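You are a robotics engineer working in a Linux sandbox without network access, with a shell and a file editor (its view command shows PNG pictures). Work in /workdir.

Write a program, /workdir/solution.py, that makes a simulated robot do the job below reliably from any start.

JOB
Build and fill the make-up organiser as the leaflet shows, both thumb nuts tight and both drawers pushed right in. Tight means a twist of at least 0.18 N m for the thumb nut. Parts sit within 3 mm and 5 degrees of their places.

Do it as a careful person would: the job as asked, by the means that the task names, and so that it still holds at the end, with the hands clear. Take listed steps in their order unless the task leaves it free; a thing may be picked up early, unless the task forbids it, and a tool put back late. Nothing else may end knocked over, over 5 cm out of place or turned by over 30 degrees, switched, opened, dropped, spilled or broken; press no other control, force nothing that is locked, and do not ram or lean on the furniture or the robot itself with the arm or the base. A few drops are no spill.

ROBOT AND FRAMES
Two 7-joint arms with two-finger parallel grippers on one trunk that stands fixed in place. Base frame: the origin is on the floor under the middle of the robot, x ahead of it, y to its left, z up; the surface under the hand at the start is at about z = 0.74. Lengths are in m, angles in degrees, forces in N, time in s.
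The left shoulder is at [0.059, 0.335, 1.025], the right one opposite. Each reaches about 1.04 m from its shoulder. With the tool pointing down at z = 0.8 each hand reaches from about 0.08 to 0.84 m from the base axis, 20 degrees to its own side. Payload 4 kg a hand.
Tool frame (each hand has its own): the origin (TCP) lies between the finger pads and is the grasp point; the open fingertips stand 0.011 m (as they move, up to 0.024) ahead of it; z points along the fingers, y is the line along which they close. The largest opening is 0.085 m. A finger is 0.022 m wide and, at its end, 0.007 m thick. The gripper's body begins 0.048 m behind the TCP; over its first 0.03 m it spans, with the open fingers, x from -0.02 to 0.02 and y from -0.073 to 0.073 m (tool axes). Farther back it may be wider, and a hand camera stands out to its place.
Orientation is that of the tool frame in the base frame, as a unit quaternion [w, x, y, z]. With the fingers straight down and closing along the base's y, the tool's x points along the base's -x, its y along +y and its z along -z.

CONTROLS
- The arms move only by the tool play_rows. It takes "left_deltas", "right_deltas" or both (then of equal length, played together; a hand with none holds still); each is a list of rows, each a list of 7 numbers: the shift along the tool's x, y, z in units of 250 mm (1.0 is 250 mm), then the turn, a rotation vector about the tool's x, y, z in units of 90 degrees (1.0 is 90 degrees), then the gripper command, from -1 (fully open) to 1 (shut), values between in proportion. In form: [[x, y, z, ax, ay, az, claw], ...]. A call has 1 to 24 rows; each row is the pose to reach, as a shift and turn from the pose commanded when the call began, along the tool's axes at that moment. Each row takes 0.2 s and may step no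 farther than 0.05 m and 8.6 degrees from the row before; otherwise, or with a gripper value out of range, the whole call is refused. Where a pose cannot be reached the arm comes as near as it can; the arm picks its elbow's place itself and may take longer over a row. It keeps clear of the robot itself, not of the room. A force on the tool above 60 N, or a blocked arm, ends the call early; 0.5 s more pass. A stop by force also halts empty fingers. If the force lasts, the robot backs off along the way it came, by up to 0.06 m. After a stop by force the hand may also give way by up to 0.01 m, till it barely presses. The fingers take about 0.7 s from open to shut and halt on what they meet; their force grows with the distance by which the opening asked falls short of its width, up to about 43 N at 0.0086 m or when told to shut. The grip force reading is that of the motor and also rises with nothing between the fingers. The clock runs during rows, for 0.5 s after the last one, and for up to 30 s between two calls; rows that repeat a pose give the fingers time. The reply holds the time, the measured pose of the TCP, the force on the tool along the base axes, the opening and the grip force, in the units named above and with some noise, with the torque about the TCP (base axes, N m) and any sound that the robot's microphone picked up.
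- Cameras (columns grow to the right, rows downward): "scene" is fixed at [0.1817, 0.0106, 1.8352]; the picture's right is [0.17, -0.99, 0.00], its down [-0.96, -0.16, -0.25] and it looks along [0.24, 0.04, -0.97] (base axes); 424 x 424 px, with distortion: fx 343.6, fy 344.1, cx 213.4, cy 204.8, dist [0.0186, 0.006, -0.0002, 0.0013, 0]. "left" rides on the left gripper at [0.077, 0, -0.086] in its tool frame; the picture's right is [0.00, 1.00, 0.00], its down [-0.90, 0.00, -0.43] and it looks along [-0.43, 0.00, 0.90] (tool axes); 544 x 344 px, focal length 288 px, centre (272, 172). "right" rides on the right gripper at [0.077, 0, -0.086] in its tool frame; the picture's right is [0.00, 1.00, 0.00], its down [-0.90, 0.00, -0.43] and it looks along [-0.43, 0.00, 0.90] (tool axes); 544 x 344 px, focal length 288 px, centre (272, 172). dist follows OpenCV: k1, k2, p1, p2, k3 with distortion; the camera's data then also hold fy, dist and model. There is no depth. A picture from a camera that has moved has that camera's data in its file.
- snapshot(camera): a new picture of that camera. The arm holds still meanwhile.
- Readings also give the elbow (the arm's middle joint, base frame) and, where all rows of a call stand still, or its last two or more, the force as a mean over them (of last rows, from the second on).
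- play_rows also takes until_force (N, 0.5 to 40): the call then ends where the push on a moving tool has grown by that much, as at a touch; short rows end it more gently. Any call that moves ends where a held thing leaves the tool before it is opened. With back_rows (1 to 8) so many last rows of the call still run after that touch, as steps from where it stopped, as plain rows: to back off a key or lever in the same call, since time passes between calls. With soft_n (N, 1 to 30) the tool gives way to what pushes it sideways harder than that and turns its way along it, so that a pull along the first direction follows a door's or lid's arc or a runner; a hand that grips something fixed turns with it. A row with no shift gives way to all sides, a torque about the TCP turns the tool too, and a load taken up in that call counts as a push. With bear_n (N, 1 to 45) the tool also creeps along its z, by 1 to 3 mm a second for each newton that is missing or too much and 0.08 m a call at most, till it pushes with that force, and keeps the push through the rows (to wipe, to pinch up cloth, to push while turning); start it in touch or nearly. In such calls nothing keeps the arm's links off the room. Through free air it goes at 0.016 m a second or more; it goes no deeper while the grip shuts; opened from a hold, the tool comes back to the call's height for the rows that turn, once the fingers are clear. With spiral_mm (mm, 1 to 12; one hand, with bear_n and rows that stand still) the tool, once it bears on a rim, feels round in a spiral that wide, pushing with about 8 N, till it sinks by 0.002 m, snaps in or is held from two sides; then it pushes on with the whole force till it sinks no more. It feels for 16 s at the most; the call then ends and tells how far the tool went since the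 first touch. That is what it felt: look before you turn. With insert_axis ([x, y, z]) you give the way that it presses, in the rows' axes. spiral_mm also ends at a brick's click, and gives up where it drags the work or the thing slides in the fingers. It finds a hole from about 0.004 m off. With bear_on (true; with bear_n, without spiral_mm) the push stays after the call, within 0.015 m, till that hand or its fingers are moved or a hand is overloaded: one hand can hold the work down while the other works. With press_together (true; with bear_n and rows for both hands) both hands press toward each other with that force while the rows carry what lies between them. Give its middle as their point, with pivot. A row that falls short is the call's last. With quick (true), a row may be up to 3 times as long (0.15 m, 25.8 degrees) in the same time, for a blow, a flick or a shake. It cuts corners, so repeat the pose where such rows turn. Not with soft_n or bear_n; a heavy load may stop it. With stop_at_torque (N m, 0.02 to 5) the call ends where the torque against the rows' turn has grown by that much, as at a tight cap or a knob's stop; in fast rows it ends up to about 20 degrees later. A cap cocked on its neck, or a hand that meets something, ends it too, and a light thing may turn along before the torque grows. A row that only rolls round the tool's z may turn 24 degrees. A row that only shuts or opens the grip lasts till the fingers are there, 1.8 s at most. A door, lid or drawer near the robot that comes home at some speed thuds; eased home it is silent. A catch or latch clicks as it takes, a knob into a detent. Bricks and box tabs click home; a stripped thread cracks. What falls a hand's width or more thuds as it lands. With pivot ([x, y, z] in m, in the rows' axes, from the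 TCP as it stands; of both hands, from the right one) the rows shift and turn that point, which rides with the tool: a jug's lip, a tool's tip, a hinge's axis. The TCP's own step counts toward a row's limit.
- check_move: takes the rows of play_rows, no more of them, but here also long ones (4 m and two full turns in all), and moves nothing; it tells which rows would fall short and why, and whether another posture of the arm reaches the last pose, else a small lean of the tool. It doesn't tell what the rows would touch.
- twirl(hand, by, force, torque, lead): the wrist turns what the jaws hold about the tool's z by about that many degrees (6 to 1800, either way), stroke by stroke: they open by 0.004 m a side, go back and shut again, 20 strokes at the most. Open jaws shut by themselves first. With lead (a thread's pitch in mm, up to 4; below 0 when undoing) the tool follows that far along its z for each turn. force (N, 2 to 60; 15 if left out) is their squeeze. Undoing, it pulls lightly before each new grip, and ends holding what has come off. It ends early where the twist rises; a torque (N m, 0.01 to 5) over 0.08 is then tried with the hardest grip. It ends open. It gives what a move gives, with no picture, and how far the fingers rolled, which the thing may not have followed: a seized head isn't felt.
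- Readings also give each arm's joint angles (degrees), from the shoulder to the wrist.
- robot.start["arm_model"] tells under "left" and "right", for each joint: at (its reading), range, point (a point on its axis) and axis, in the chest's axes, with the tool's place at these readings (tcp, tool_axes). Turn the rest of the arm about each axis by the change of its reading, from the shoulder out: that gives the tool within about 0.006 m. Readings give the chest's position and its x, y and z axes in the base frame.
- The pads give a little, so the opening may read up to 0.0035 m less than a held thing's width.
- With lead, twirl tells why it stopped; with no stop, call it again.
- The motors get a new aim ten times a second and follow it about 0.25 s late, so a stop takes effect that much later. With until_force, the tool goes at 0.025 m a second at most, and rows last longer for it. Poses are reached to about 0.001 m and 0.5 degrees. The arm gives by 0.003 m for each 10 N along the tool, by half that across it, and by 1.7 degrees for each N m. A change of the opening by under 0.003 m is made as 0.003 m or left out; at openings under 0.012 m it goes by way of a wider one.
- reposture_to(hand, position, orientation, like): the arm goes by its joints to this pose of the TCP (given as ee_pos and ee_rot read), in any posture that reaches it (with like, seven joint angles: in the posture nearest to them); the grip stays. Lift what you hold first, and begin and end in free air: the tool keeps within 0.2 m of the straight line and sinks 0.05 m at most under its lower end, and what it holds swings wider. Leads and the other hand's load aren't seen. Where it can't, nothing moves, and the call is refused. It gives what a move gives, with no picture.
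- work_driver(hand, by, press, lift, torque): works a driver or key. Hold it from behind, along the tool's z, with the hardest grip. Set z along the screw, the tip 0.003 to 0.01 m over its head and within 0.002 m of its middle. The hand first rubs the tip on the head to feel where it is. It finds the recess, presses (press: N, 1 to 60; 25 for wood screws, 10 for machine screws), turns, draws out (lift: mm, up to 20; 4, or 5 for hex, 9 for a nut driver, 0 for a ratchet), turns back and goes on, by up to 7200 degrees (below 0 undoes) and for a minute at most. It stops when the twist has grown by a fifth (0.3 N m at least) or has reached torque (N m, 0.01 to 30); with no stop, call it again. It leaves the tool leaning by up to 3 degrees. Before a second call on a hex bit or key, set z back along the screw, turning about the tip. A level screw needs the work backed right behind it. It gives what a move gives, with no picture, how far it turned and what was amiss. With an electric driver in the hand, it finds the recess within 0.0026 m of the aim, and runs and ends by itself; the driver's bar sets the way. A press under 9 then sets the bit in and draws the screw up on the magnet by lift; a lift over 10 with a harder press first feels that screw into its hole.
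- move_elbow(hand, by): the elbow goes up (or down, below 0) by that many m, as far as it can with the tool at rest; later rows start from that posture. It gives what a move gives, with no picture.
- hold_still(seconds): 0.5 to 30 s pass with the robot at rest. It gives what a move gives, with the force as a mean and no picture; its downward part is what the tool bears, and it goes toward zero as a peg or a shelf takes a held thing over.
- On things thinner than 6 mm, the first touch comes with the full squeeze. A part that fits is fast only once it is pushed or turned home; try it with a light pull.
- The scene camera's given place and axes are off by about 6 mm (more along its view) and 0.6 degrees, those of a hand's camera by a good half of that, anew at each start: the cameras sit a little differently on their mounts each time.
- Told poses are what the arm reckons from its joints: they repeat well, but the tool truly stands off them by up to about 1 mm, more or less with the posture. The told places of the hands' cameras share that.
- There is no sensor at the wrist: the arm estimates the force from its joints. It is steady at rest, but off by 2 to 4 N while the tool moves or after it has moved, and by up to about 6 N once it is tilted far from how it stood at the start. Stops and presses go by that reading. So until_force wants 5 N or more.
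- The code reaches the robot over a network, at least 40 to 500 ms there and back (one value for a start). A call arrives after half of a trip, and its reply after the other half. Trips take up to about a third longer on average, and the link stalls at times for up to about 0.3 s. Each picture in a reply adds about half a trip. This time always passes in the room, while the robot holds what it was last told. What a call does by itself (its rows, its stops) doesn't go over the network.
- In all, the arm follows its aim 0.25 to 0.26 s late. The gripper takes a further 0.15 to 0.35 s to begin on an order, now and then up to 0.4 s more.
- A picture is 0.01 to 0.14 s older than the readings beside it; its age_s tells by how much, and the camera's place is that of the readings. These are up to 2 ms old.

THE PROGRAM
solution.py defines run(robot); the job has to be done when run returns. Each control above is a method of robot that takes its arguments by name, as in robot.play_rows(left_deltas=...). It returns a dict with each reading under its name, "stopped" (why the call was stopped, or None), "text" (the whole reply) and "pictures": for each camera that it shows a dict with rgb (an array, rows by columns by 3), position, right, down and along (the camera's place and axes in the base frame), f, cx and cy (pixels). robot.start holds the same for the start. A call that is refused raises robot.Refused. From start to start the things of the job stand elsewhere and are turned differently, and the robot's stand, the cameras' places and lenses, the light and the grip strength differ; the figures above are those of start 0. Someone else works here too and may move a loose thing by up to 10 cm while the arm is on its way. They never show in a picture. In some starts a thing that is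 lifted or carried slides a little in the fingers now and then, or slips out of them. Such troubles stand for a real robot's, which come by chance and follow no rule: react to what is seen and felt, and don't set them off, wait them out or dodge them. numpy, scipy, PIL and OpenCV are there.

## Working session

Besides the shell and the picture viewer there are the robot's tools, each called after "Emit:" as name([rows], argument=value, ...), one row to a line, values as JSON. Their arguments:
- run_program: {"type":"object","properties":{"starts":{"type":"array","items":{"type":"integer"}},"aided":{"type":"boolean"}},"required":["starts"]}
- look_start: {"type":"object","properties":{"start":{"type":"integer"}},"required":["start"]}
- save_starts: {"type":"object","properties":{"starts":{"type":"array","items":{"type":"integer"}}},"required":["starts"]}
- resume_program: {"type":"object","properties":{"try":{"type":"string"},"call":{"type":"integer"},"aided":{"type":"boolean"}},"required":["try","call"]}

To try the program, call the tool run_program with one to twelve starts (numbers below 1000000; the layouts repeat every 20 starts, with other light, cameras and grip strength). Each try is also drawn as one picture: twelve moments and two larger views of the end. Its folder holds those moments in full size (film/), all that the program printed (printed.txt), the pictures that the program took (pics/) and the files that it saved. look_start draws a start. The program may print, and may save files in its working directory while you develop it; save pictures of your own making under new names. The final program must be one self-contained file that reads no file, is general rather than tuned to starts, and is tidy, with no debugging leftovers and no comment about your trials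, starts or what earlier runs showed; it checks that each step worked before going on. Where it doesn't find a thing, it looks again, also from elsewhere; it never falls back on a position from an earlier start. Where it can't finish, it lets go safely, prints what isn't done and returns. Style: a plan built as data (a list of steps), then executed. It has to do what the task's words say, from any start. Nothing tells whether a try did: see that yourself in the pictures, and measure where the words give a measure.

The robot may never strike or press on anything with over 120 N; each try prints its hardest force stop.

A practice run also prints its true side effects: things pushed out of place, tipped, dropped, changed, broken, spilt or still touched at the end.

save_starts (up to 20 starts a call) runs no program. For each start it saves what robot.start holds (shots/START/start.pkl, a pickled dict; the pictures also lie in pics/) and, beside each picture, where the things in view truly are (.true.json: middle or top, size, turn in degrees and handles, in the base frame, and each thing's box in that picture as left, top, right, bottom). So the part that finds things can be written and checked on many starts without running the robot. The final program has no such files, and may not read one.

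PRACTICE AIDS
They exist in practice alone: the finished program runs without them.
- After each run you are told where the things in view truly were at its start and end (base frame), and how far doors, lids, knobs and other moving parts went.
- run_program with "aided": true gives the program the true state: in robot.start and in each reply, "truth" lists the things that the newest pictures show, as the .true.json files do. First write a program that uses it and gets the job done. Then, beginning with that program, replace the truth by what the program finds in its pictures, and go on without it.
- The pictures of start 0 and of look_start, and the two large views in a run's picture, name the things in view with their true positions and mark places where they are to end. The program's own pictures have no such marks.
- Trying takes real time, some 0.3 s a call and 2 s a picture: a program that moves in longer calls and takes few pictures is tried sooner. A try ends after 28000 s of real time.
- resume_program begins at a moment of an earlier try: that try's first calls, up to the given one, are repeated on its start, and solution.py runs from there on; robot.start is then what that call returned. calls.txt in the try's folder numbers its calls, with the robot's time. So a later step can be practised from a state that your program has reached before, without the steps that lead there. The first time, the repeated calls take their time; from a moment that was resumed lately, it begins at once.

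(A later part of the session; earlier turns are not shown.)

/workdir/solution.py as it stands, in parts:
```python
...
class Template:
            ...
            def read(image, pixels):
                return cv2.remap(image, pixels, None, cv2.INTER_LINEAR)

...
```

```bash
cd /workdir && ls && cat mk.py && wc -l src/*.py && cat tmp/firsts.txt | head -30
```

```text
__pycache__
dev_kin.py
devlib.py
dry.py
dump.py
e1.py
e2.py
e3.py
ed.py
ends.py
ends2.py
ev.sh
exp_lib.py
exp_main.py
lg.sh
mk.py
mkdrop.py
mont.py
mv.py
mv2.py
pics
rect.py
runs
shots
solution.py
src
start0
summ.py
t1.py
t10.py
t11.py
t12.py
t13.py
t14.py
t15.py
t16.py
t17.py
t18.py
t19.py
t2.py
t20.py
t21.py
t22.py
t23.py
t24.py
t25.py
t26.py
t27.py
t28.py
t29.py
t3.py
t30.py
t31.py
t32.py
t33.py
t34.py
t35.py
t36.py
t37.py
t38.py
t39.py
t4.py
t40.py
t41.py
t42.py
t43.py
t44.py
t45.py
t46.py
t47.py
t48.py
t49.py
t5.py
t50.py
t51.py
t52.py
t53.py
t54.py
t55.py
t56.py
t57.py
t58.py
t59.py
t6.py
t60.py
t61.py
t62.py
t63.py
t64.py
t65.py
t66.py
t67.py
t68.py
t69.py
t7.py
t70.py
t71.py
t72.py
t73.py
t74.py
t75.py
t76.py
t77.py
t78.py
t8.py
t80.py
t81.py
t82.py
t83.py
t84.py
t85.py
t9.py
tmp
tr.sh
vw.py
x1.py
x2.py
x3.py
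x4.py
x5.py
x6.py
x7.py
x8.py
"""mk.py [experiment.py] [resume=TRY:CALL]  -> solution.py (dev build); mk.py final -> final build"""
import sys,glob,pickle,base64,zlib,re
src=''.join(open(f).read() for f in sorted(glob.glob('/workdir/src/*.py')))
args=sys.argv[1:]
if args==['final']:
    out='\n'.join(l for l in src.split('\n') if not l.rstrip().endswith('#dbg'))
    out=re.sub(r'\n{3,}(?=    )','\n\n',out)
else:
    out=src+open('/workdir/exp_lib.py').read()
    state=[]
    for a in args:
        if a.startswith('resume='):
            run,call=a[7:].split(':'); S=pickle.load(open(sorted(glob.glob(f'/workdir/runs/{run}*'),key=len)[0]+'/states.pkl','rb'))
            state.append(S[int(call)]); state[-1]['call']=int(call); print('resume at',state[-1]['tag'])
    out+='STATE = %r\n'%(base64.b64encode(zlib.compress(pickle.dumps(state))).decode())
    out+=open('/workdir/exp_main.py').read()
    for a in args:
        if a.endswith('.py'): out+=open(a).read()
open('/workdir/solution.py','w').write(out); compile(out,'solution.py','exec')
    94 src/a_geom.py
    62 src/b_arm.py
   301 src/c_shapes.py
   274 src/d_fit.py
   165 src/e_rig.py
   345 src/f_find.py
   163 src/g_grips.py
   374 src/h_plan.py
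   542 src/j_job.py
   487 src/k_fitting.py
    41 src/z_main.py
  2848 total
022_start20:76 022_start21:72 021_start2:76 021_start3:74 021_start4:75 022_start25:78 020_start6:73 022_start27:70 021_start8:75 021_start9:78 021_start10:76 021_start11:76 020_start12:74 021_start13:76 022_start34:76 020_start15:72 022_start36:78 020_start17:76 022_start38:75 022_start39:71
```

```bash
cd /workdir && export OMP_NUM_THREADS=1 && F=($(cat tmp/firsts.txt)); (python dry.py ${F[@]:0:10} > tmp/dryA.txt 2>&1 &) ; python dry.py ${F[@]:10:10} > tmp/dryB.txt 2>&1; sleep 20; cut -c1-200 tmp/dryA.txt | tail -30; cut -c1-200 tmp/dryB.txt | tail -30
```

```text
022_start20:76 Lwa Lwa Lwa Lwa Lmi Ldi Lde Lnu Lnu Ldr Ldr Rcu Rcu Rli Rli Rli 20s/698s
022_start21:72 Lwa Lwa Lwa Lwa Rmi Rdi Lde Rnu Rnu (down) Lnu Ldr Ldr Rcu Rcu Rli Rli Rli 16s/685s
021_start2:76 Lwa Lwa Lwa Lwa Rmi Rdi Lde Lnu Rnu Ldr Ldr Rcu Rcu Rli Rli Rli 16s/674s
021_start3:74 Lwa Lwa Lwa Lwa Rmi Rdi Lde Rnu Rnu Ldr Ldr Rcu Rcu Rli Rli Rli 14s/674s
021_start4:75 Lwa Lwa Lwa Lwa Lmi Ldi Lde Lnu Lnu Ldr Ldr Lcu Rcu Lli Lli Lli 15s/707s
022_start25:78 Lwa Lwa Lwa Lwa Rmi (over) Lmi Ldi Lde Lnu Rnu Ldr Ldr Rcu Rcu Lli Lli Lli 14s/745s
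020_start6:73 Lwa Lwa Lwa Lwa Rmi (over) Lmi Ldi Lde Rnu (down) Lnu Rnu Ldr Ldr Lcu Rcu Rli Rli Rli (down) Lli 16s/762s
022_start27:70 Lwa Lwa Lwa Lwa Rmi Rdi Rde Rnu Rnu Ldr Ldr Rcu Rcu Rli Rli Rli 14s/652s
021_start8:75 Lwa Lwa Lwa Lwa Rmi Rdi Lde Lnu Rnu Ldr Ldr Rcu Rcu Rli Rli Lli 15s/694s
021_start9:78 Lwa Lwa Lwa Lwa Rmi Rdi Lde Lnu Lnu Ldr Ldr Rcu Rcu Rli Rli Rli 15s/663s
021_start10:76 Lwa Lwa Lwa Lwa Lmi Ldi Lde Lnu Rnu Ldr Ldr Lcu Rcu Rli Lli Rli 19s/672s
021_start11:76 Lwa Lwa Lwa Lwa Lmi Ldi Lde Lnu Lnu Ldr Ldr Rcu Rcu Lli Lli Rli 15s/657s
020_start12:74 Lwa Lwa Lwa Lwa Lmi Ldi Lde Lnu Lnu Ldr Lcu (down) Ldr Lcu Rcu Lli Lli Lli 17s/744s
021_start13:76 Lwa Lwa Lwa Lwa Lmi Rdi Lde Lnu Lnu Ldr Ldr Rcu Rcu Rli Rli Rli 15s/664s
022_start34:76 Lwa Lwa Lwa Lwa Rmi Rdi Lde Rnu (down) Lnu Rnu Ldr Ldr Rcu Rcu Rli Rli Rli 16s/704s
020_start15:72 Lwa (over) Rwa Lwa Lwa Lwa Rmi Rdi Rde Rnu Rnu (down) Lnu Ldr (down) Rdr Ldr (down) Ldr Rcu Rcu Rli Rli Rli 19s/798s
022_start36:78 Lwa Lwa Lwa Lwa Rmi Rdi Lde Lnu Lnu Ldr Ldr Rcu Rcu Rli Rli Rli 14s/673s
020_start17:76 Lwa Lwa Lwa Lwa Rmi Rdi Lde (blind) Rnu Rnu (down) Rnu Ldr Rdr Rcu Rcu Rli Lli Rli 18s/705s
022_start38:75 Lwa Lwa Lwa Lwa Rmi Rdi Lde Rnu Rnu Ldr Ldr Rcu Lcu Rli Rli Rli 14s/686s
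022_start39:71 Lwa Lwa Lwa Lwa Lmi Ldi Lde Lnu Rnu Ldr Ldr Rcu Rcu Rli Lli Lli 13s/690s
```

```bash
cd /workdir && cat src/a_geom.py src/b_arm.py src/z_main.py
```

```text
from collections import Counter
from contextlib import suppress
from functools import lru_cache
from itertools import product
from typing import NamedTuple, Sequence

import cv2
import numpy as np
from scipy.spatial.transform import Rotation

MM = 0.001
HANDS = ("left", "right")
TABLE = 0.74
UP = np.array([0.0, 0.0, 1.0])


# ---------------------------------------------------------------- geometry

def rot(axis, degrees):
    return Rotation.from_euler(axis, degrees, degrees=True).as_matrix()


def frame(position=(0, 0, 0), rotation=None):
    pose = np.eye(4)
    pose[:3, 3] = position
    if rotation is not None:
        pose[:3, :3] = rotation
    return pose


def shift(x=0.0, y=0.0, z=0.0):
    return frame((x, y, z))


def at(x, y, z):
    """A shift given in mm."""
    return shift(x * MM, y * MM, z * MM)


def turn(axis, degrees):
    return frame(rotation=rot(axis, degrees))


def flat(x, y, z, yaw):
    return frame((x, y, z), rot("z", yaw))


def inv(pose):
    return np.linalg.inv(pose)


def apply(pose, points):
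    return np.asarray(points) @ pose[:3, :3].T + pose[:3, 3]


def from_vector(vector):
    return frame(vector[:3], cv2.Rodrigues(np.array(vector[3:], float))[0])


def to_vector(pose):
    return np.r_[pose[:3, 3], Rotation.from_matrix(pose[:3, :3]).as_rotvec()]


def yaw_of(pose):
    return np.degrees(np.arctan2(pose[1, 0], pose[0, 0]))


def wrap(degrees, period=360.0):
    return (degrees + period / 2) % period - period / 2


def apart(a, b):
    """Distance (m) and angle (degrees) between two poses."""
    step = to_vector(inv(a) @ b)
    return np.linalg.norm(step[:3]), np.degrees(np.linalg.norm(step[3:]))


def unit(vector):
    return vector / (np.linalg.norm(vector, axis=-1, keepdims=True) + 1e-12)


def moved(poses, vectors):
    """Poses shifted along the base's axes."""
    poses = np.array(poses)
    poses[..., :3, 3] += vectors
    return poses


def between(start, end, pace=0.04):
    """Poses along the straight way to `end`, no farther apart than `pace` m and 7.5 degrees."""
    distance, angle = apart(start, end)
    count = max(1, int(np.ceil(max(distance / pace, angle / 7.5))))
    step = to_vector(inv(start) @ end)
    return np.array([start @ from_vector(step * row / count) for row in range(1, count + 1)])


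# ---------------------------------------------------------------- the arms

CAMERA_MOUNT = frame((0.077, 0.0, -0.086), rot("y", -25.5) @ rot("z", 90))
OPENING = 0.085


def euler(axes, *angles):
    return Rotation.from_euler(axes, np.stack(angles, -1), degrees=True).as_matrix()


class Kinematics:
    """An arm as shoulder, elbow and wrist, with the elbow up: enough to tell what it reaches, and how.

    Its joints are pan, lift, elbow, roll, bend and spin, in degrees. Poses and joints come in stacks.
    """

    LOW = np.array([-110, -40, 9, -110, 12, -163])
    HIGH = np.array([110, 110, 138, 110, 112, 163])

    def __init__(self, start, hand):
        model = start["arm_model"][hand]
        points = np.array(model["point"])
        self.sign = 1 if hand == "left" else -1
        self.shoulder = np.array(start["chest position"]) + [points[0, 0], points[0, 1], points[1, 2]]
        self.upper = np.linalg.norm(points[3] - points[1])
        self.fore = np.linalg.norm(points[5] - points[3])
        self.hand = np.linalg.norm(np.array(model["tcp"]) - points[5])

    def solve(self, poses):
        x, y, z = (poses[:, :3, 3] - self.hand * poses[:, :3, 2] - self.shoulder).T
        cosine = (x * x + y * y + z * z - self.upper ** 2 - self.fore ** 2) / (2 * self.upper * self.fore)
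        elbow = np.arccos(np.clip(cosine, -1, 1))
        lift = np.arctan2(np.hypot(x, y), z) - np.arctan2(np.sin(elbow), self.upper / self.fore + np.cos(elbow))
        pan, lift, elbow = np.degrees([np.arctan2(y, x), lift, elbow])
        wrist = euler("ZY", pan, lift + elbow).transpose(0, 2, 1) @ poses[:, :3, :3] * (-1, -1, 1)
        roll, bend, spin = np.degrees([np.arctan2(wrist[:, 1, 2], wrist[:, 0, 2]), np.arccos(np.clip(wrist[:, 2, 2], -1, 1)),
                                       np.arctan2(wrist[:, 2, 1], -wrist[:, 2, 0])])
        return np.stack([pan, lift, elbow, roll, bend, spin], 1)

    def room(self, joints):
        """How many degrees are left to the nearest joint's stop; those of a stretching elbow count half."""
        return np.minimum((joints - self.LOW) * (1, 1, 0.5, 1, 1, 1), self.HIGH - joints).min(1)

    def bones(self, joints):
        """The places of the elbow and the wrist."""
        pan, lift, elbow = joints.T[:3]
        middle = self.shoulder + self.upper * euler("ZY", pan, lift)[:, :, 2]
        return middle, middle + self.fore * euler("ZY", pan, lift + elbow)[:, :, 2]

    def forward(self, joints):
        pan, lift, elbow, roll, bend, spin = joints.T
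        poses = np.tile(np.eye(4), (len(joints), 1, 1))
        poses[:, :3, :3] = euler("ZY", pan, lift + elbow) @ euler("ZYZ", roll, bend, spin + 180)
        poses[:, :3, 3] = self.bones(joints)[1] + self.hand * poses[:, :3, 2]
        return poses

    def as_read(self, joints):
        """One set of joints as the arm's seven readings."""
        pan, lift, elbow, roll, bend, spin = joints
        return [float(angle) for angle in (-self.sign * pan, lift, 0, elbow, self.sign * roll, bend, self.sign * spin)]


# ---------------------------------------------------------------- the plan

# What stands on the table: kind, colour, and what it carries where (mm).
STOCK = [
    *((kind, None, []) for kind in ("base", "deck", "leaflet")),
    ("panel rack", None, [(kind, (0, y, 8)) for kind, y in zip(("mirror", "divider"), RACKED_PANELS)]),
    ("wall rack", None, [("wall", (x, 2.5, 15)) for x in RACKED_WALLS]),
    *((kind, None, []) for kind in ("cup", "cup", "drawer", "drawer")),
    ("lipstick", "red", []), ("lipstick", "orange", []), ("nut", None, []), ("nut", None, []), ("lipstick", "black", []),
]


def rising(*heights):
    return tuple((0, 0, height) for height in heights)


PLAN = [
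    *(Step(f"wall {number}", "wall", (x, 0, 0), rising(-1, 13), "insert") for number, x in enumerate(WALL_X, 1)),
    Step("mirror panel", "mirror", (0, MIRROR_Y, 0), rising(-1, 43, 80), "insert"),
    Step("divider", "divider", (0, DIVIDER_Y, 0), rising(-1, 43, 80), "insert"),
    Step("deck", "deck", (0, DECK_Y, DECK_Z), ((0, 0, -1), (0, 0, 21), (0, -4, 28), (0, -4, 42)), "lay"),
    *(Step(f"thumb nut {number}", "nut", (x, DECK_Y, DECK_Z + SHEET), rising(0, 16, 30), "thread", "tighten")
      for number, x in enumerate((-STUD_X, STUD_X), 1)),
    *(Step(f"drawer {number}", "drawer", (x, -23.5, 0), ((0, -41.5, 0.6), (0, -69, 0.6), (0, -69, 25)), "slide", "push")
      for number, x in enumerate((-86, 86), 1)),
    *(Step(f"cup {number}", "cup", (x, 30, 0), rising(-1, 81), "insert") for number, x in enumerate((-86, 86), 1)),
    *(Step(f"{colour} lipstick", "lipstick", (x, DECK_Y, -WELL_DEPTH), rising(-1, 58), "insert", colour=colour)
      for colour, x in zip(("red", "orange", "black"), WELL_X)),
]


def run(robot):
    job = Job(robot)
    try:
        job.survey(STOCK)
        job.carry_out(PLAN)
    except Exception as trouble:
        print(f"Stopped: {trouble}. Not done:", ", ".join(step.name for step in job.left_of(PLAN)))
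    job.stand_down()
```

```bash
cd /workdir && cp -r src tmp/src_033a && python mk.py final && wc solution.py && grep -n "dbg\|checkpoint\|pictured\|\blog(\|\bmd(\|called" solution.py; python -m pyflakes solution.py 2>&1 | head; python -m pycodestyle --version 2>&1 | head -1; awk '{ if (length($0)>130) c++ ; if (length($0)>m) m=length($0)} END {print c, m}' solution.py; grep -n "open(\|pickle\|np.load\|imread\|imwrite\|print(" solution.py
```

```text
  2804  17058 143409 solution.py
774:            self.arms[hand].note_pictured(tools[hand])
812:    def note_pictured(self, tool):
1179:            tones = [np.log(sample(view.smooth, view.project(points[shown])).sum(1) + 30) for points in (rim, inside)]
python3.13: No module named pyflakes
python3.13: No module named pycodestyle
10 139
2803:        print(f"Stopped: {trouble}. Not done:", ", ".join(step.name for step in job.left_of(PLAN)))
```

```bash
cd /workdir && sed -n 155,720p solution.py
```

```text
        pan, lift, elbow, roll, bend, spin = joints
        return [float(angle) for angle in (-self.sign * pan, lift, 0, elbow, self.sign * roll, bend, self.sign * spin)]


# ---------------------------------------------------------------- the parts (sizes in mm)

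OUTLINE = 1000


class Shape:
    """A part as boxes that it fills, and as points on the edges that show in pictures.

    A line or ring on a rim also names the way in which the face beside it looks: seen from behind that, it is an
    outline. Marks are rings on a face, which don't show from behind.
    """

    def __init__(self, boxes, lines=(), rings=(), rods=(), marks=()):
        self.boxes = np.array(boxes, float).reshape(-1, 3, 2) * MM
        self.low, self.high = self.boxes[:, :, 0].min(0), self.boxes[:, :, 1].max(0)
        self.bounds = np.stack([self.low, self.high], 1)[None]
        self.corners = np.array(list(product(*self.bounds[0])))
        self.middle, self.radius = (self.low + self.high) / 2, np.linalg.norm(self.high - self.low) / 2
        self.rods = list(rods)
        points, tangents, groups = [np.zeros((0, 3))], [np.zeros((0, 3))], [np.zeros(0, int)]
        self.faces = np.zeros((OUTLINE, 3))
        for start, end, *face in lines:
            self.faces[len(groups)] = face or 0
            start, end = np.array(start, float), np.array(end, float)
            length = np.linalg.norm(end - start)
            count = int(np.clip(length / 2, 2, 12 + length / 8))
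            along = np.linspace(1.4, length - 1.4, count) / length
            points.append(start + along[:, None] * (end - start))
            tangents.append(np.tile((end - start) / length, (count, 1)))
            groups.append(np.full(count, len(groups)))
        self.first_mark = 100 + 8 * (len(groups) + len(rings))
        for centre, axis, radius, *face in [*rings, *marks]:
            first, second = np.eye(3)[(axis + 1) % 3], np.eye(3)[(axis + 2) % 3]
            count = 4 * int(np.clip(radius, 3, 20))
            angle = (np.arange(count)[:, None] + 0.5) * 2 * np.pi / count
            points.append(centre + radius * (np.cos(angle) * first + np.sin(angle) * second))
            tangents.append(np.cos(angle) * second - np.sin(angle) * first)
            groups.append(100 + 8 * len(groups) + np.arange(count) * 4 // count)
            self.faces[groups[-1]] = face or 0
        self.points = np.vstack(points) * MM
        self.tangents = np.vstack(tangents)
        self.groups = np.concatenate(groups)

    def edges(self, eye):
        """Edge points, their directions and the edge that each is on, with the rods' outlines from `eye`.

        A rod that only rounds off a corner names the quarter in which it shows.
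        """
        outline = ((eye - self.points) * self.faces[self.groups]).sum(1) < 0
        shown = ~outline | (self.groups < self.first_mark)
        points, tangents, groups = [self.points[shown]], [self.tangents[shown]], [(self.groups + OUTLINE * outline)[shown]]
        for index, (start, end, radius, *quarter) in enumerate(self.rods):
            start, end = np.array(start) * MM, np.array(end) * MM
            axis = unit(end - start)
            toward = (eye - start) - (eye - start) @ axis * axis
            lean = radius * MM / max(np.linalg.norm(toward), 1e-6)
            if lean > 0.4:
                continue
            spine = start + np.linspace(0.12, 0.88, 8)[:, None] * (end - start)
            for side in (-1, 1):
                out = lean * unit(toward) + side * np.sqrt(1 - lean ** 2) * np.cross(axis, unit(toward))
                if quarter and (out * quarter < 0).any():
                    continue
                points.append(spine + radius * MM * out)
                tangents.append(np.tile(axis, (8, 1)))
                groups.append(np.full(8, 2 * OUTLINE + 4 * index + side))
        return np.vstack(points), np.vstack(tangents), np.concatenate(groups)

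    def surface(self, pitch=0.006):
        """Points all over the part's boxes."""
        clouds = []
        for box in self.boxes:
            axes = [np.linspace(low, high, max(2, int(np.ceil((high - low) / pitch)) + 1)) for low, high in box]
            cloud = np.stack(np.meshgrid(*axes), -1).reshape(-1, 3)
            clouds.append(cloud[((cloud == box[:, 0]) | (cloud == box[:, 1])).any(1)])
        return np.vstack(clouds)


def span(middle, width):
    return middle - width / 2, middle + width / 2


def loop(corners):
    return list(zip(corners, corners[1:] + corners[:1]))


def level_loop(x, y, width, depth, z, inset=0.0):
    """The four sides of a level rectangle, less `inset` at each rounded corner."""
    (x0, x1), (y0, y1) = span(x, width), span(y, depth)
    return ([((x0 + inset, side, z), (x1 - inset, side, z)) for side in (y0, y1)]
            + [((side, y0 + inset, z), (side, y1 - inset, z)) for side in (x0, x1)])


def sheet(outline, axis, thickness):
    """The edges of a sheet that stands across `axis`, cut to an outline of (along, z) corners."""
    def place(corner, across):
        return (across, *corner) if axis == 0 else (corner[0], across, corner[1])
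    faces = [[place(corner, side * thickness / 2) for corner in outline] for side in (-1, 1)]
    return loop(faces[0]) + loop(faces[1]) + list(zip(*faces))


def round_boxes(centre, axis, radius, extent, angles=(20, 45, 70)):
    """Boxes that fill most of a cylinder."""
    boxes = []
    for angle in np.radians(angles):
        box = [extent] * 3
        box[(axis + 1) % 3] = span(centre[(axis + 1) % 3], 2 * radius * np.cos(angle))
        box[(axis + 2) % 3] = span(centre[(axis + 2) % 3], 2 * radius * np.sin(angle))
        boxes.append(box)
    return boxes


SHEET = 5.0
WALL_X = (-129.0, -43.0, 43.0, 129.0)
TAB_Y = (-35.0, 30.0)
TAB_DEPTH = 7.0
DECK_Y = -31.0
DECK_Z = 40.0
DIVIDER_Y, MIRROR_Y = 8.0, 52.0
WALL_TOP = 75.0
STUD_X, STUD_TOP = 152.0, 57.0
WELL_X = (-27.0, 0.0, 27.0)
BASE_TOP = 16.0
SLOT = (5.5, 20.5)
WELL, WELL_DEPTH = 19.4, 8.0
DRAWER = (79.0, 58.0, 38.0)
KNOB_Z, KNOB_LENGTH = 20.0, 15.0
CUP = (78.0, 36.0, 98.0)
CORNER = 5.0
LIPSTICK = (18.0, 18.0, 82.0)
NUT_RADIUS, NUT_HEIGHT = 13.0, 13.0


def base_shape():
    lines = level_loop(0, 0, 340, 140, 0)
    for x in WALL_X:
        for y in TAB_Y:
            lines += level_loop(x, y, *SLOT, 0)
    for x in WELL_X:
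        lines += level_loop(x, DECK_Y, WELL, WELL, 0)
    boxes, rods = [[(-170, 170), (-70, 70), (-8, 0)]], []
    for x in (-STUD_X, STUD_X):
        boxes += round_boxes((x, DECK_Y, 0), 2, 8, (0, DECK_Z)) + [[span(x, 4), span(DECK_Y, 4), (DECK_Z, STUD_TOP)]]
        rods += [((x, DECK_Y, 4), (x, DECK_Y, DECK_Z), 7.8), ((x, DECK_Y, 46), (x, DECK_Y, STUD_TOP - 1), 2.9)]
    return Shape(boxes, lines, rods=rods)


def wall_shape():
    front, step, rear, low, top, notch = -60, -2, 62, DECK_Z, WALL_TOP, WALL_TOP / 2
    outline = [(front, 0)]
    for y in TAB_Y:
        outline += [(y - 10, 0), (y - 10, -TAB_DEPTH), (y + 10, -TAB_DEPTH), (y + 10, 0)]
    outline += [(rear, 0), (rear, top)]
    for y in (MIRROR_Y, DIVIDER_Y):
        outline += [(y + 2.85, top), (y + 2.85, notch), (y - 2.85, notch), (y - 2.85, top)]
    outline += [(step, top), (step, low), (DECK_Y + 10, low), (DECK_Y + 10, low + 4.6),
                (DECK_Y - 10, low + 4.6), (DECK_Y - 10, low), (front, low)]
    pieces = [((front, rear), (0, notch)), ((front, step), (notch, low)), (span(DECK_Y, 20), (low, low + 4.6)),
              ((step, DIVIDER_Y - 3), (notch, top)), ((DIVIDER_Y + 3, MIRROR_Y - 3), (notch, top)),
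              ((MIRROR_Y + 3, rear), (notch, top))] + [(span(y, 20), (-TAB_DEPTH, 0)) for y in TAB_Y]
    return Shape([[span(0, SHEET), y, z] for y, z in pieces], sheet(outline, 0, SHEET))


def panel_shape(disc):
    top, notch = WALL_TOP, WALL_TOP / 2
    outline, cuts = [(-142, top), (-142, 0)], [-142]
    for x in WALL_X:
        outline += [(x - 3, 0), (x - 3, notch), (x + 3, notch), (x + 3, 0)]
        cuts += [x - 3, x + 3]
    outline += [(142, 0), (142, top)]
    cuts += [142]
    across = span(0, SHEET)
    boxes = [[(-142, 142), across, (notch, top)]] + [[x, across, (0, notch)] for x in zip(cuts[::2], cuts[1::2])]
    lines = [(start, end, 0, start[1] + end[1], 0) for start, end in sheet(outline, 1, SHEET)]
    if not disc:
        return Shape(boxes, lines)
    boxes += round_boxes((0, 0, 123), 1, 55, across, range(12, 79, 11))
    rims, glass = [((0, y, 123), 1, 55.0, 0, y, 0) for y in across], ((0, -3.8, 126), 1, 49.85, 0, -1, 0)
    return Shape(boxes, lines, rims, marks=[glass])


def deck_shape():
    lines = level_loop(0, 0, 336, 57, SHEET)
    for x in WALL_X:
        lines += level_loop(x, 0, *SLOT, SHEET)
    for x in WELL_X:
        lines += level_loop(x, 0, WELL, WELL, SHEET)
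    for x in (-STUD_X, STUD_X):
        lines += level_loop(x, 0, 6.6, 6.6, SHEET)
    return Shape([[(-168, 168), (-28.5, 28.5), (0, SHEET)]], lines)


def tub_shape(size, side, knob):
    width, depth, height = size
    lines = [(start, end, *sign * unit(np.add(start, end) * (1, 1, 0))) for sign, less, inset in ((1, 0, 4), (-1, 2 * side, 3))
             for start, end in level_loop(0, 0, width - less, depth - less, height - 0.6, inset)]
    lines += level_loop(0, 0, width, depth, 0.6, 4)
    boxes = [[span(0, width - 3), span(0, depth - 3), (0, side)]]
    for sign in (-1, 1):
        boxes += [[span(sign * (width - side) / 2, side), span(0, depth - 2 * CORNER), (0, height)],
                  [span(0, width - 2 * CORNER), span(sign * (depth - side) / 2, side), (0, height)]]
    rods, rings = [], []
    for x, y in product((-1, 1), (-1, 1)):
        boxes.append([span(x * (width / 2 - 3.6), 4), span(y * (depth / 2 - 3.6), 4), (0, height)])
        axis = (x * (width / 2 - CORNER), y * (depth / 2 - CORNER))
        rods.append(((*axis, 0), (*axis, height), CORNER, (x, y, 0)))
    if knob:
        ends = (-depth / 2 - KNOB_LENGTH, -depth / 2)
        boxes += round_boxes((0, 0, KNOB_Z), 1, 7, ends)
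        rods.append(((0, ends[0], KNOB_Z), (0, ends[1], KNOB_Z), 7.3))
        rings.append(((0, ends[0], KNOB_Z), 1, 7.3))
    return Shape(boxes, lines, rings, rods)


def lipstick_shape():
    width, _, height = LIPSTICK
    sides = span(0, width - 0.3)
    lines = [line for z in (height - 0.25, 0.25) for line in level_loop(0, 0, width - 0.5, width - 0.5, z, 1)]
    lines += [((x, y, 0), (x, y, height)) for x, y in product(sides, sides)]
    return Shape([[span(0, width - 0.6), span(0, width - 0.6), (0, height)]], lines)


def nut_shape():
    """A knurled disc with a collar below it."""
    rings = [((0, 0, z), 2, radius) for z, radius in ((NUT_HEIGHT, NUT_RADIUS), (NUT_HEIGHT, 3.2), (4, NUT_RADIUS), (0, 7), (0, 3.6))]
    return Shape(round_boxes((0, 0, 0), 2, NUT_RADIUS, (4, NUT_HEIGHT)) + round_boxes((0, 0, 0), 2, 7, (0, 4)), rings=rings)


def rack_shape(axis, size, slots):
    """A plate with a pair of rails for each sheet that stands across `axis`."""
    boxes = [[span(0, size[0]), span(0, size[1]), (0, 8)]]
    for place in slots:
        for side in (-1, 1):
            boxes.append([span(0, size[0]), span(0, size[1]), (8, 25)])
            boxes[-1][axis] = span(place + side * 6, 5)
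    return Shape(boxes)


def leaflet_shape():
    """The board, with the prop behind it in steps."""
    boxes = [[(-211, 211), (y, y + 43), (0.53 * y, 325 - 1.34 * y)] for y in (0, 43, 86, 129)]
    corners = [(-210, 0, 320), (-210, 0, 0), (210, 0, 0), (210, 0, 320)]
    return Shape(boxes, list(zip(corners, corners[1:])))


def fingertip(gap):
    """How far (m) the fingertips stand ahead of the TCP at this opening."""
    return 0.0243 - 0.05715 + np.sqrt(0.05715 ** 2 - (gap / 2 - 0.0057) ** 2)


@lru_cache(None)
def gripper_shape(millimetres, camera=True):
    """The hand at this opening; without the camera's housing, as that camera sees it."""
    half, tip = millimetres / 2, fingertip(millimetres * MM) / MM
    boxes = [[(-20, 20), (-40, 40), (-80, -48)], [(-40, 40), (-45, 45), (-310, -78)], [(-57, -30), (-17, 17), (-119, -81)],
             [(30, 84), (-44, 44), (-167, -136)]] + [[(36, 100), (-14, 14), (-126, -81)]] * camera
    for side in (-1, 1):
        for x, y, z in (((-11, 11), (half, half + 7.5), (tip - 38, tip)),
                        ((-8, 8), (half + 7, half + 14), (tip - 38, tip - 7)),
                        ((-14, 14), (half + 1, half + 25), (tip - 60, tip - 37)),
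                        ((-20, 20), (max(half - 16, 3), half + 16), (-75, tip - 40)),
                        ((-14, 14), (half + 20, half / 2 + 53), (-80, tip - 47))):
            boxes.append([x, sorted((side * y[0], side * y[1])), z])
    return Shape(boxes)


RACKED_WALLS, RACKED_PANELS = (-63.0, -21.0, 21.0, 63.0), (22.0, -22.0)
SHAPES = {"base": base_shape(), "wall": wall_shape(), "mirror": panel_shape(True), "divider": panel_shape(False),
          "deck": deck_shape(), "nut": nut_shape(), "drawer": tub_shape(DRAWER, 2.5, True),
          "cup": tub_shape(CUP, 2.5, False), "lipstick": lipstick_shape(), "leaflet": leaflet_shape(),
          "wall rack": rack_shape(0, (168, 112), RACKED_WALLS), "panel rack": rack_shape(1, (202, 82), RACKED_PANELS),
          "deck rest": Shape([[(-86, 86), (-7, 7), (0, 8)]] + [[span(x, 13), (-23, 23), (0, 11)] for x in (-86, 86)]),
          "unknown": Shape([[(150, 1100), (-900, 900), (0, 300)]])}
TUBS = {"drawer": DRAWER, "cup": CUP}
REVERSIBLE = ("nut", "mirror", *TUBS)
FRAME_PARTS = ("wall", "mirror", "divider", "deck")
STANDERS = ("nut", "drawer", "cup", "lipstick")
PARTS = FRAME_PARTS + STANDERS
COLOUR_OF = {"base": "pine", "wall": "white", "mirror": "pink", "divider": "pink", "deck": "cherry", "nut": "gold",
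             "drawer": "green", "cup": "purple", "leaflet": "white", "wall rack": "oak", "panel rack": "oak"}


class Thing:
    """A part and its pose: in the robot's base frame, or in the frame of the hand or thing that holds it."""

    def __init__(self, kind, pose, colour=None, holder=None):
        self.kind, self.pose, self.holder = kind, pose, holder
        self.colour = colour or COLOUR_OF.get(kind)
        self.shape = SHAPES[kind]

    def placed(self, tools=None):
        if self.holder is None:
            return self.pose
        return (tools[self.holder] if self.holder in HANDS else self.holder.placed(tools)) @ self.pose

    def pivot(self):
        """The frame, in the holder's axes, in which the pose may be off: at the TCP, else at the thing."""
        return np.eye(4) if self.holder in HANDS else shift(*self.pose[:3, 3])


# ---------------------------------------------------------------- fitting parts to pictures

class View:
    """A hand camera's picture, with the poses and openings of both hands when it was taken."""

    def __init__(self, picture, hand, tools, gaps, mounts):
        self.hand, self.tools, self.gaps, self.mounts = hand, tools, gaps, mounts
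        self.rgb = np.asarray(picture["rgb"], np.float32)
        self.smooth = cv2.GaussianBlur(self.rgb, (0, 0), 0.7)
        self.focal = picture["f"]
        self.centre = np.array([picture["cx"], picture["cy"]]) - 0.5
        self.size = np.array(self.rgb.shape[1::-1])
        self.error = np.eye(4)
        self.grippers = {name: gripper_shape(round(gaps[name] / MM), name != hand) for name in HANDS}

    def camera(self, thing=None):
        """The camera's pose; the arm's own error doesn't count for what this hand holds."""
        riding = thing is not None and thing.holder == self.hand
        return self.tools[self.hand] @ (np.eye(4) if riding else self.error) @ self.mounts[self.hand]

    def pixels(self, local):
        return self.focal * local[..., :2] / np.maximum(local[..., 2:], 1e-4) + self.centre

    def project(self, points):
        return self.pixels(apply(inv(self.camera()), points))

    def inside(self, pixels, margin=3):
        return ((pixels >= margin) & (pixels < self.size - 1 - margin)).all(-1)

    def blockers(self, things, seen):
        """What may stand between the camera and the thing `seen`: shapes, their poses and how much to grow them."""
        return ([(thing.shape, thing.placed(self.tools), -0.0002 if thing is seen else 0.0004) for thing in things]
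                + [(self.grippers[name], self.tools[name], 0.0008 if name == self.hand else 0.004) for name in HANDS])


def hidden(points, eye, blockers):
    """Which of the points lie behind one of the blockers, as seen from one eye or from an eye for each."""
    behind = np.zeros(len(points), bool)
    for shape, pose, grow in blockers:
        back = inv(pose)
        start = apply(back, points)
        ray = apply(back, eye) - start
        ray[np.abs(ray) < 1e-9] = 1e-9
        near = ~behind & crosses(start, ray, shape.bounds, grow)
        if near.any():
            behind[near] = crosses(start[near], ray[near], shape.boxes, grow)
    return behind


def crosses(start, ray, boxes, grow):
    """Whether each ray meets any of the boxes between its start and nine tenths of its length."""
    first = (boxes[None, :, :, 0] - grow - start[:, None]) / ray[:, None]
    second = (boxes[None, :, :, 1] + grow - start[:, None]) / ray[:, None]
    enter, leave = np.minimum(first, second).max(2), np.maximum(first, second).min(2)
    return ((leave > np.maximum(enter, 0.008)) & (enter < 0.9)).any(1)


def sample(image, pixels):
    shape = pixels.shape[:-1]
    flatted = pixels.reshape(-1, 2).astype(np.float32)
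    padded = np.vstack([flatted, np.zeros((-len(flatted) % 256 + 256, 2), np.float32)]).reshape(-1, 256, 2)
    values = cv2.remap(image, padded, None, cv2.INTER_LINEAR, borderMode=cv2.BORDER_REPLICATE)
    return values.reshape(-1, *image.shape[2:])[:len(flatted)].reshape(*shape, *image.shape[2:])


class Sighting:
    """The edge points of one thing that one view should show, and where the picture has them.

    Its grain is how many pixels an edge may be off: more than one where the camera is very near.
    """

    def __init__(self, thing, view, scene):
        self.thing, self.view = thing, view
        pose, camera = thing.placed(view.tools), view.camera(thing)
        self.points, self.tangents, self.groups = thing.shape.edges(apply(inv(pose), camera[:3, 3]))
        self.project()
        self.keep(view.inside(self.pixels, 4) & (self.local[:, 2] > 0.03) & (self.stretch > 0.25))
        scene = [thing] + [other for other in scene if other is not thing]
        self.keep(~hidden(apply(pose, self.points), camera[:3, 3], view.blockers(scene, thing)))
        self.keep(~self.crowded())
        self.grain = max(1.0, 0.15 / np.median(np.r_[self.local[:, 2], 1.0]))

    def keep(self, mask):
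        self.points, self.tangents, self.groups = self.points[mask], self.tangents[mask], self.groups[mask]
        self.project()

    def project(self):
        view = self.view
        self.relative = inv(view.camera(self.thing)) @ self.thing.placed(view.tools)
        self.local = apply(self.relative, self.points)
        self.pixels = view.pixels(self.local)
        along = view.pixels(self.local + 1e-4 * self.tangents @ self.relative[:3, :3].T) - self.pixels
        self.stretch = np.linalg.norm(along, axis=1) * self.local[:, 2] / view.focal / 1e-4
        self.along = unit(along)
        self.normals = self.along[:, ::-1] * (1, -1)

    def spacing(self, other):
        """How many pixels each point of another sighting lies across from each of these, where they run side by side."""
        step = other.pixels[None] - self.pixels[:, None]
        beside = np.abs(np.einsum("ijk,ik->ij", step, self.along)) < (7 if other is self else 10)
        parallel = np.abs(self.along @ other.along.T) > 0.95
        return np.where(beside & parallel, np.abs(np.einsum("ijk,ik->ij", step, self.normals)), np.inf)

    def crowded(self):
        """Points with another edge so close beside them that the two blur into one; an outline outshines a crease."""
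        across, outline = self.spacing(self), self.groups >= OUTLINE
        return ((across > 0.35) & (across < 2.6) & (self.groups[:, None] != self.groups) & (outline[:, None] <= outline)).any(1)

    def search(self, radius):
        """Look along each point's normal for the likeliest edge within `radius` pixels."""
        offsets = np.arange(-radius - 1, radius + 1.01, 0.5)
        grid = (self.pixels[:, None, None] + offsets[None, :, None, None] * self.normals[:, None, None]
                + np.array([-1.0, 0, 1.0])[None, None, :, None] * self.along[:, None, None])
        profile = sample(self.view.smooth, grid).mean(2)
        contrast = (np.linalg.norm(profile[:, 2:] - profile[:, :-2], axis=2)
                    / np.sqrt(np.linalg.norm(profile[:, 1:-1], axis=2) + 40))
        middle, before, after = contrast[:, 1:-1], contrast[:, :-2], contrast[:, 2:]
        peaks = (middle >= before) & (middle > after) & (middle > 0.3)
        merit = peaks * np.sqrt(middle) * np.exp(-0.5 * (offsets[2:-2] / (0.7 * radius)) ** 2)
        best = (np.arange(len(merit)), merit.argmax(1))
        bend = np.minimum(before[best] + after[best] - 2 * middle[best], -1e-6)
        found = offsets[2:-2][best[1]] + 0.25 * (before[best] - after[best]) / bend
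        self.strength = np.where(peaks[best], np.minimum(middle[best] / 1.2, 1.0), 0.0)
        self.found = self.pixels + np.where(peaks[best], found, 0)[:, None] * self.normals

    def misses(self):
        self.project()
        return ((self.found - self.pixels) * self.normals).sum(1)

    def hits(self):
        return (np.abs(self.misses()) < self.grain) & (self.strength > 0)

    def swelling(self):
        """How each point's picture moves along its normal if the part is a little larger than its model."""
        return ((self.pixels - self.pixels.mean(0)) * self.normals).sum(1) * 0.0004 / self.thing.shape.radius

    def slopes(self, origin):
        """How each point's picture moves along its normal with a twist in the frame `origin` (camera axes)."""
        depth = self.local[:, 2]
        gradient = self.view.focal / depth[:, None] * np.c_[self.normals, -(self.normals * self.local[:, :2]).sum(1) / depth]
        gradient, points = gradient @ origin[:3, :3], apply(inv(origin), self.local)
        return np.hstack([gradient, np.cross(points, gradient)])


def spread(x, y, z, about_x, about_y, about_z):
    """Standard deviations of a pose, given in mm and degrees."""
    return np.r_[np.array([x, y, z]) * MM, np.radians([about_x, about_y, about_z])]


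STANDING = spread(20, 20, 0.03, 0.01, 0.01, 20)
SLID = spread(3, 3, 0.3, 0.05, 0.05, 2)
JOLTED = spread(1.5, 1.5, 3, 1.5, 1.5, 1.5)
TUMBLED = spread(5, 5, 5, 5, 5, 5)
ARM_ERROR = spread(0.3, 0.3, 0.3, 0.04, 0.04, 0.04)
MOUNT_ERROR = spread(3, 3, 3, 0.4, 0.4, 0.4)


def fit(freedom, views, scene, radii=(5, 3, 2, 1.5), calibrate=False, priors=None, riders=()):
    """Move things (thing: standard deviations) till their edges lie on those in the views.

    The edges of `riders` count for the things that hold them. The last view is taken as true, the
    others may be off by the arm's error. With `calibrate` the cameras' mounts move too. A held
    thing's edges don't count where those of another could be taken for them. Gives for each thing
    the share of its edge points that were found.
    """
    things = list(freedom)
    watched = things + [rider for rider in riders if rider not in freedom]
    hands = sorted({view.hand for view in views}) if calibrate else []
    mounts = views[0].mounts
    for view in views:
        view.error = np.eye(4)
    loose = views if calibrate else views[:-1]
    blocks = things + loose + hands
    pivots = {thing: thing.pivot() for thing in things}
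    origins = {thing: (priors or {}).get(thing, thing.pose) for thing in things}
    arm_errors = [ARM_ERROR * (1 if calibrate or view.hand == views[-1].hand else 4) for view in loose]
    stiffness = np.concatenate([freedom[thing] for thing in things] + arm_errors + [MOUNT_ERROR] * len(hands)) ** -2.0
    for radius in radii:
        sightings = [Sighting(thing, view, scene) for thing in watched for view in views]
        for held, other in product(sightings, sightings):
            if held.view is other.view and held.thing.holder in HANDS and other.thing is not held.thing:
                held.keep(~(held.spacing(other) < radius + 1).any(1))
        sightings = [sighting for sighting in sightings if len(sighting.points)]
        for sighting in sightings:
            sighting.search(max(radius, round(3 * sighting.grain) / 2))
        for scale in radius * np.array([1.0, 0.6, 0.4, 0.3]):
            errors = [inv(pivots[thing]) @ thing.pose @ inv(origins[thing]) @ pivots[thing] for thing in things]
            errors += [view.error for view in loose] + [inv(CAMERA_MOUNT) @ mounts[hand] for hand in hands]
            normal = np.diag(stiffness)
            pull = -stiffness * np.concatenate([to_vector(error) for error in errors])
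            for sighting in sightings:
                thing, view, misses = sighting.thing, sighting.view, sighting.misses()
                columns = {}
                for mover in (thing, thing.holder):
                    if mover in freedom:
                        pivot = mover.placed(view.tools) @ inv(mover.pose) @ pivots[mover]
                        columns[blocks.index(mover)] = sighting.slopes(inv(view.camera(thing)) @ pivot)
                if view in loose and thing.holder != view.hand:
                    columns[blocks.index(view)] = -sighting.slopes(inv(mounts[view.hand]))
                if calibrate:
                    columns[blocks.index(view.hand)] = -sighting.slopes(np.eye(4))
                weights = sighting.strength / (1 + (misses / max(scale, 0.45 * sighting.grain)) ** 2) ** 2
                weights /= 0.3 ** 2 + 0.12 ** 2 * np.bincount(sighting.groups, weights)[sighting.groups]
                slopes = np.hstack(list(columns.values()))
                index = np.concatenate([np.arange(6 * block, 6 * block + 6) for block in columns])
                swelling = sighting.swelling()
                weighted = slopes.T * weights
                weighted -= np.outer(weighted @ swelling, weights * swelling) / (weights @ swelling ** 2 + 1)
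                normal[np.ix_(index, index)] += weighted @ slopes
                pull[index] += weighted @ misses
            for block, step in zip(blocks, np.linalg.solve(normal, pull).reshape(-1, 6)):
                if isinstance(block, Thing):
                    block.pose = pivots[block] @ from_vector(step) @ inv(pivots[block]) @ block.pose
                elif isinstance(block, View):
                    block.error = block.error @ from_vector(step)
                else:
                    mounts[block] = mounts[block] @ from_vector(step)
    shares = {}
    for thing in things:
        own = [s for s in sightings if s.thing is thing or s.thing.holder is thing and s.thing not in freedom]
        hits = np.concatenate([sighting.hits() for sighting in own] + [np.zeros(0)])
        shares[thing] = hits.sum() / max(len(hits), 15)
    return shares


def best_fit(thing, poses, freedom, views, scene, radii=(4, 3, 2, 1.5), riders=()):
    """Fit a thing from each of these poses and keep the best outcome; the first has a head start. Gives its share."""
    outcomes = []
    for thing.pose in poses:
        share = fit({thing: freedom}, views, scene, radii, riders=riders)[thing]
        outcomes.append((share + 0.06 * (not outcomes), share, thing.pose))
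    _, share, thing.pose = max(outcomes, key=lambda outcome: outcome[0])
    return share


def nearby(pose):
    """A pose and those a wall's thickness beside it, from which a fit may settle on other edges."""
    return [pose @ at(x, y, 0) for x, y in product((0, -2.4, 2.4), repeat=2)]


def edge_share(thing, pose, views, scene, radius):
    """How well the views have edges within `radius` pixels of those of a thing at this pose."""
    thing.pose, hits = pose, [np.zeros(0)]
    for view in views:
        sighting = Sighting(thing, view, scene)
        if len(sighting.points):
            sighting.search(radius)
            hits.append(sighting.strength * np.exp(-(sighting.misses() / radius) ** 2))
    return np.concatenate(hits).sum() / max(sum(map(len, hits)), 15)


def in_sight(thing, views, scene):
    """Whether the views should show enough of a thing, or of what it carries, to judge its pose."""
    family = [thing] + [other for other in scene if other.holder is thing]
    return sum(len(Sighting(member, view, scene).points) for member, view in product(family, views)) >= 24


def has_left(thing, views, scene):
    """Whether a thing that the views should show can't be fitted to them anywhere close."""
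    pose = thing.pose
    gone = in_sight(thing, views, scene) and fit({thing: SLID}, views, scene, (3, 2, 1.5))[thing] < 0.45
    thing.pose = pose
```

```bash
cd /workdir && cat > lint.py <<'EOF'
import ast,sys,symtable,builtins,re,collections
src=open('solution.py').read(); tree=ast.parse(src)
loads=collections.Counter(); attrs_l=collections.Counter(); attrs_s={}
for n in ast.walk(tree):
    if isinstance(n,ast.Name) and isinstance(n.ctx,ast.Load): loads[n.id]+=1
    if isinstance(n,ast.Attribute):
        if isinstance(n.ctx,ast.Load): attrs_l[n.attr]+=1
        else: attrs_s.setdefault(n.attr,n.lineno)
strings={n.value for n in ast.walk(tree) if isinstance(n,ast.Constant) and isinstance(n.value,str)}
top=set()
for n in tree.body:
    if isinstance(n,(ast.FunctionDef,ast.ClassDef)):
        top.add(n.name)
        if not loads[n.name] and n.name!='run': print('unused top',n.name,n.lineno)
        if isinstance(n,ast.ClassDef):
            for m in n.body:
                if isinstance(m,ast.FunctionDef) and not m.name.startswith('__') and not attrs_l[m.name] and m.name not in strings: print('unused method',m.name,m.lineno)
                if isinstance(m,(ast.Assign,ast.AnnAssign)):
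                    for t in ast.walk(m.targets[0] if isinstance(m,ast.Assign) else m.target):
                        if isinstance(t,ast.Name) and not attrs_l[t.id] and not loads[t.id]: print('unused class var',t.id,m.lineno)
    elif isinstance(n,(ast.Import,ast.ImportFrom)):
        for a in n.names:
            nm=(a.asname or a.name); top.add(nm)
            if not loads[nm]: print('unused import',nm)
    elif isinstance(n,ast.Assign):
        for t in n.targets:
            for x in ast.walk(t):
                if isinstance(x,ast.Name):
                    if x.id in top: print('redefined',x.id,n.lineno)
                    top.add(x.id)
                    if not loads[x.id]: print('unused const',x.id,n.lineno)
for a,l in attrs_s.items():
    if not attrs_l[a]: print('attr never read',a,l)
def walk(t):
    for s in t.get_symbols():
        if s.is_global() and s.is_referenced() and s.get_name() not in top and not hasattr(builtins,s.get_name()): print('UNDEFINED',s.get_name(),t.get_name(),t.get_lineno())
    for c in t.get_children(): walk(c)
walk(symtable.symtable(src,'s','exec'))
for f in ast.walk(tree):
    if isinstance(f,ast.FunctionDef):
        st=collections.Counter(); ld=collections.Counter()
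        for n in ast.walk(f):
            if isinstance(n,ast.Name): (ld if isinstance(n.ctx,ast.Load) else st)[n.id]+=1
            if isinstance(n,ast.AugAssign) and isinstance(n.target,ast.Name): pass
        for a in f.args.args+f.args.kwonlyargs:
            if not ld[a.arg] and a.arg!='self': print('unused arg',a.arg,f.name,f.lineno)
        for v in st:
            if not ld[v] and not v.startswith('_'): print('unused local',v,f.name,f.lineno)
# attributes read on self that are never set or defined
defined=set(attrs_s)|{m.name for c in ast.walk(tree) if isinstance(c,ast.ClassDef) for m in c.body if isinstance(m,ast.FunctionDef)}
for c in ast.walk(tree):
    if isinstance(c,ast.ClassDef):
        for m in c.body:
            if isinstance(m,(ast.Assign,ast.AnnAssign)):
                for t in ast.walk(m.targets[0] if isinstance(m,ast.Assign) else m.target):
                    if isinstance(t,ast.Name): defined.add(t.id)
for n in ast.walk(tree):
    if isinstance(n,ast.Attribute) and isinstance(n.value,ast.Name) and n.value.id in('self','job','rig','arm') and n.attr not in defined: print('attr undefined',n.attr,n.lineno)
L=src.split('\n')
for i,l in enumerate(L):
    if len(l)>130: print('long',i+1,len(l))
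    if l!=l.rstrip(): print('trailing',i+1)
    if re.match(r'(def|class|@)',l) and i>2 and not L[i-1].startswith(('@','#')) and not (L[i-1]=='' and (L[i-2]=='' or L[i-2].startswith('# ---'))): print('blank lines before',i+1,l[:40])
    if i>2 and l and L[i-1]=='' and L[i-2]=='' and L[i-3]=='': print('3 blanks',i+1)
EOF
python lint.py; grep -n "#dbg" src/*.py | cut -c1-150 | wc -l; grep -n "#" solution.py | grep -v "# -----" | cut -c1-170
```

```text
UNDEFINED x top 0
UNDEFINED yaw top 0
UNDEFINED y top 0
UNDEFINED kind top 0
unused local stopped advance 2420
long 383 134
long 1144 136
long 1190 131
long 1309 132
long 1381 131
long 1511 133
long 1707 131
long 2000 131
long 2207 139
long 2480 132
43
897:# Ranges of hue (degrees), saturation and brightness, all against the table's grey.
2768:# What stands on the table: kind, colour, and what it carries where (mm).
```

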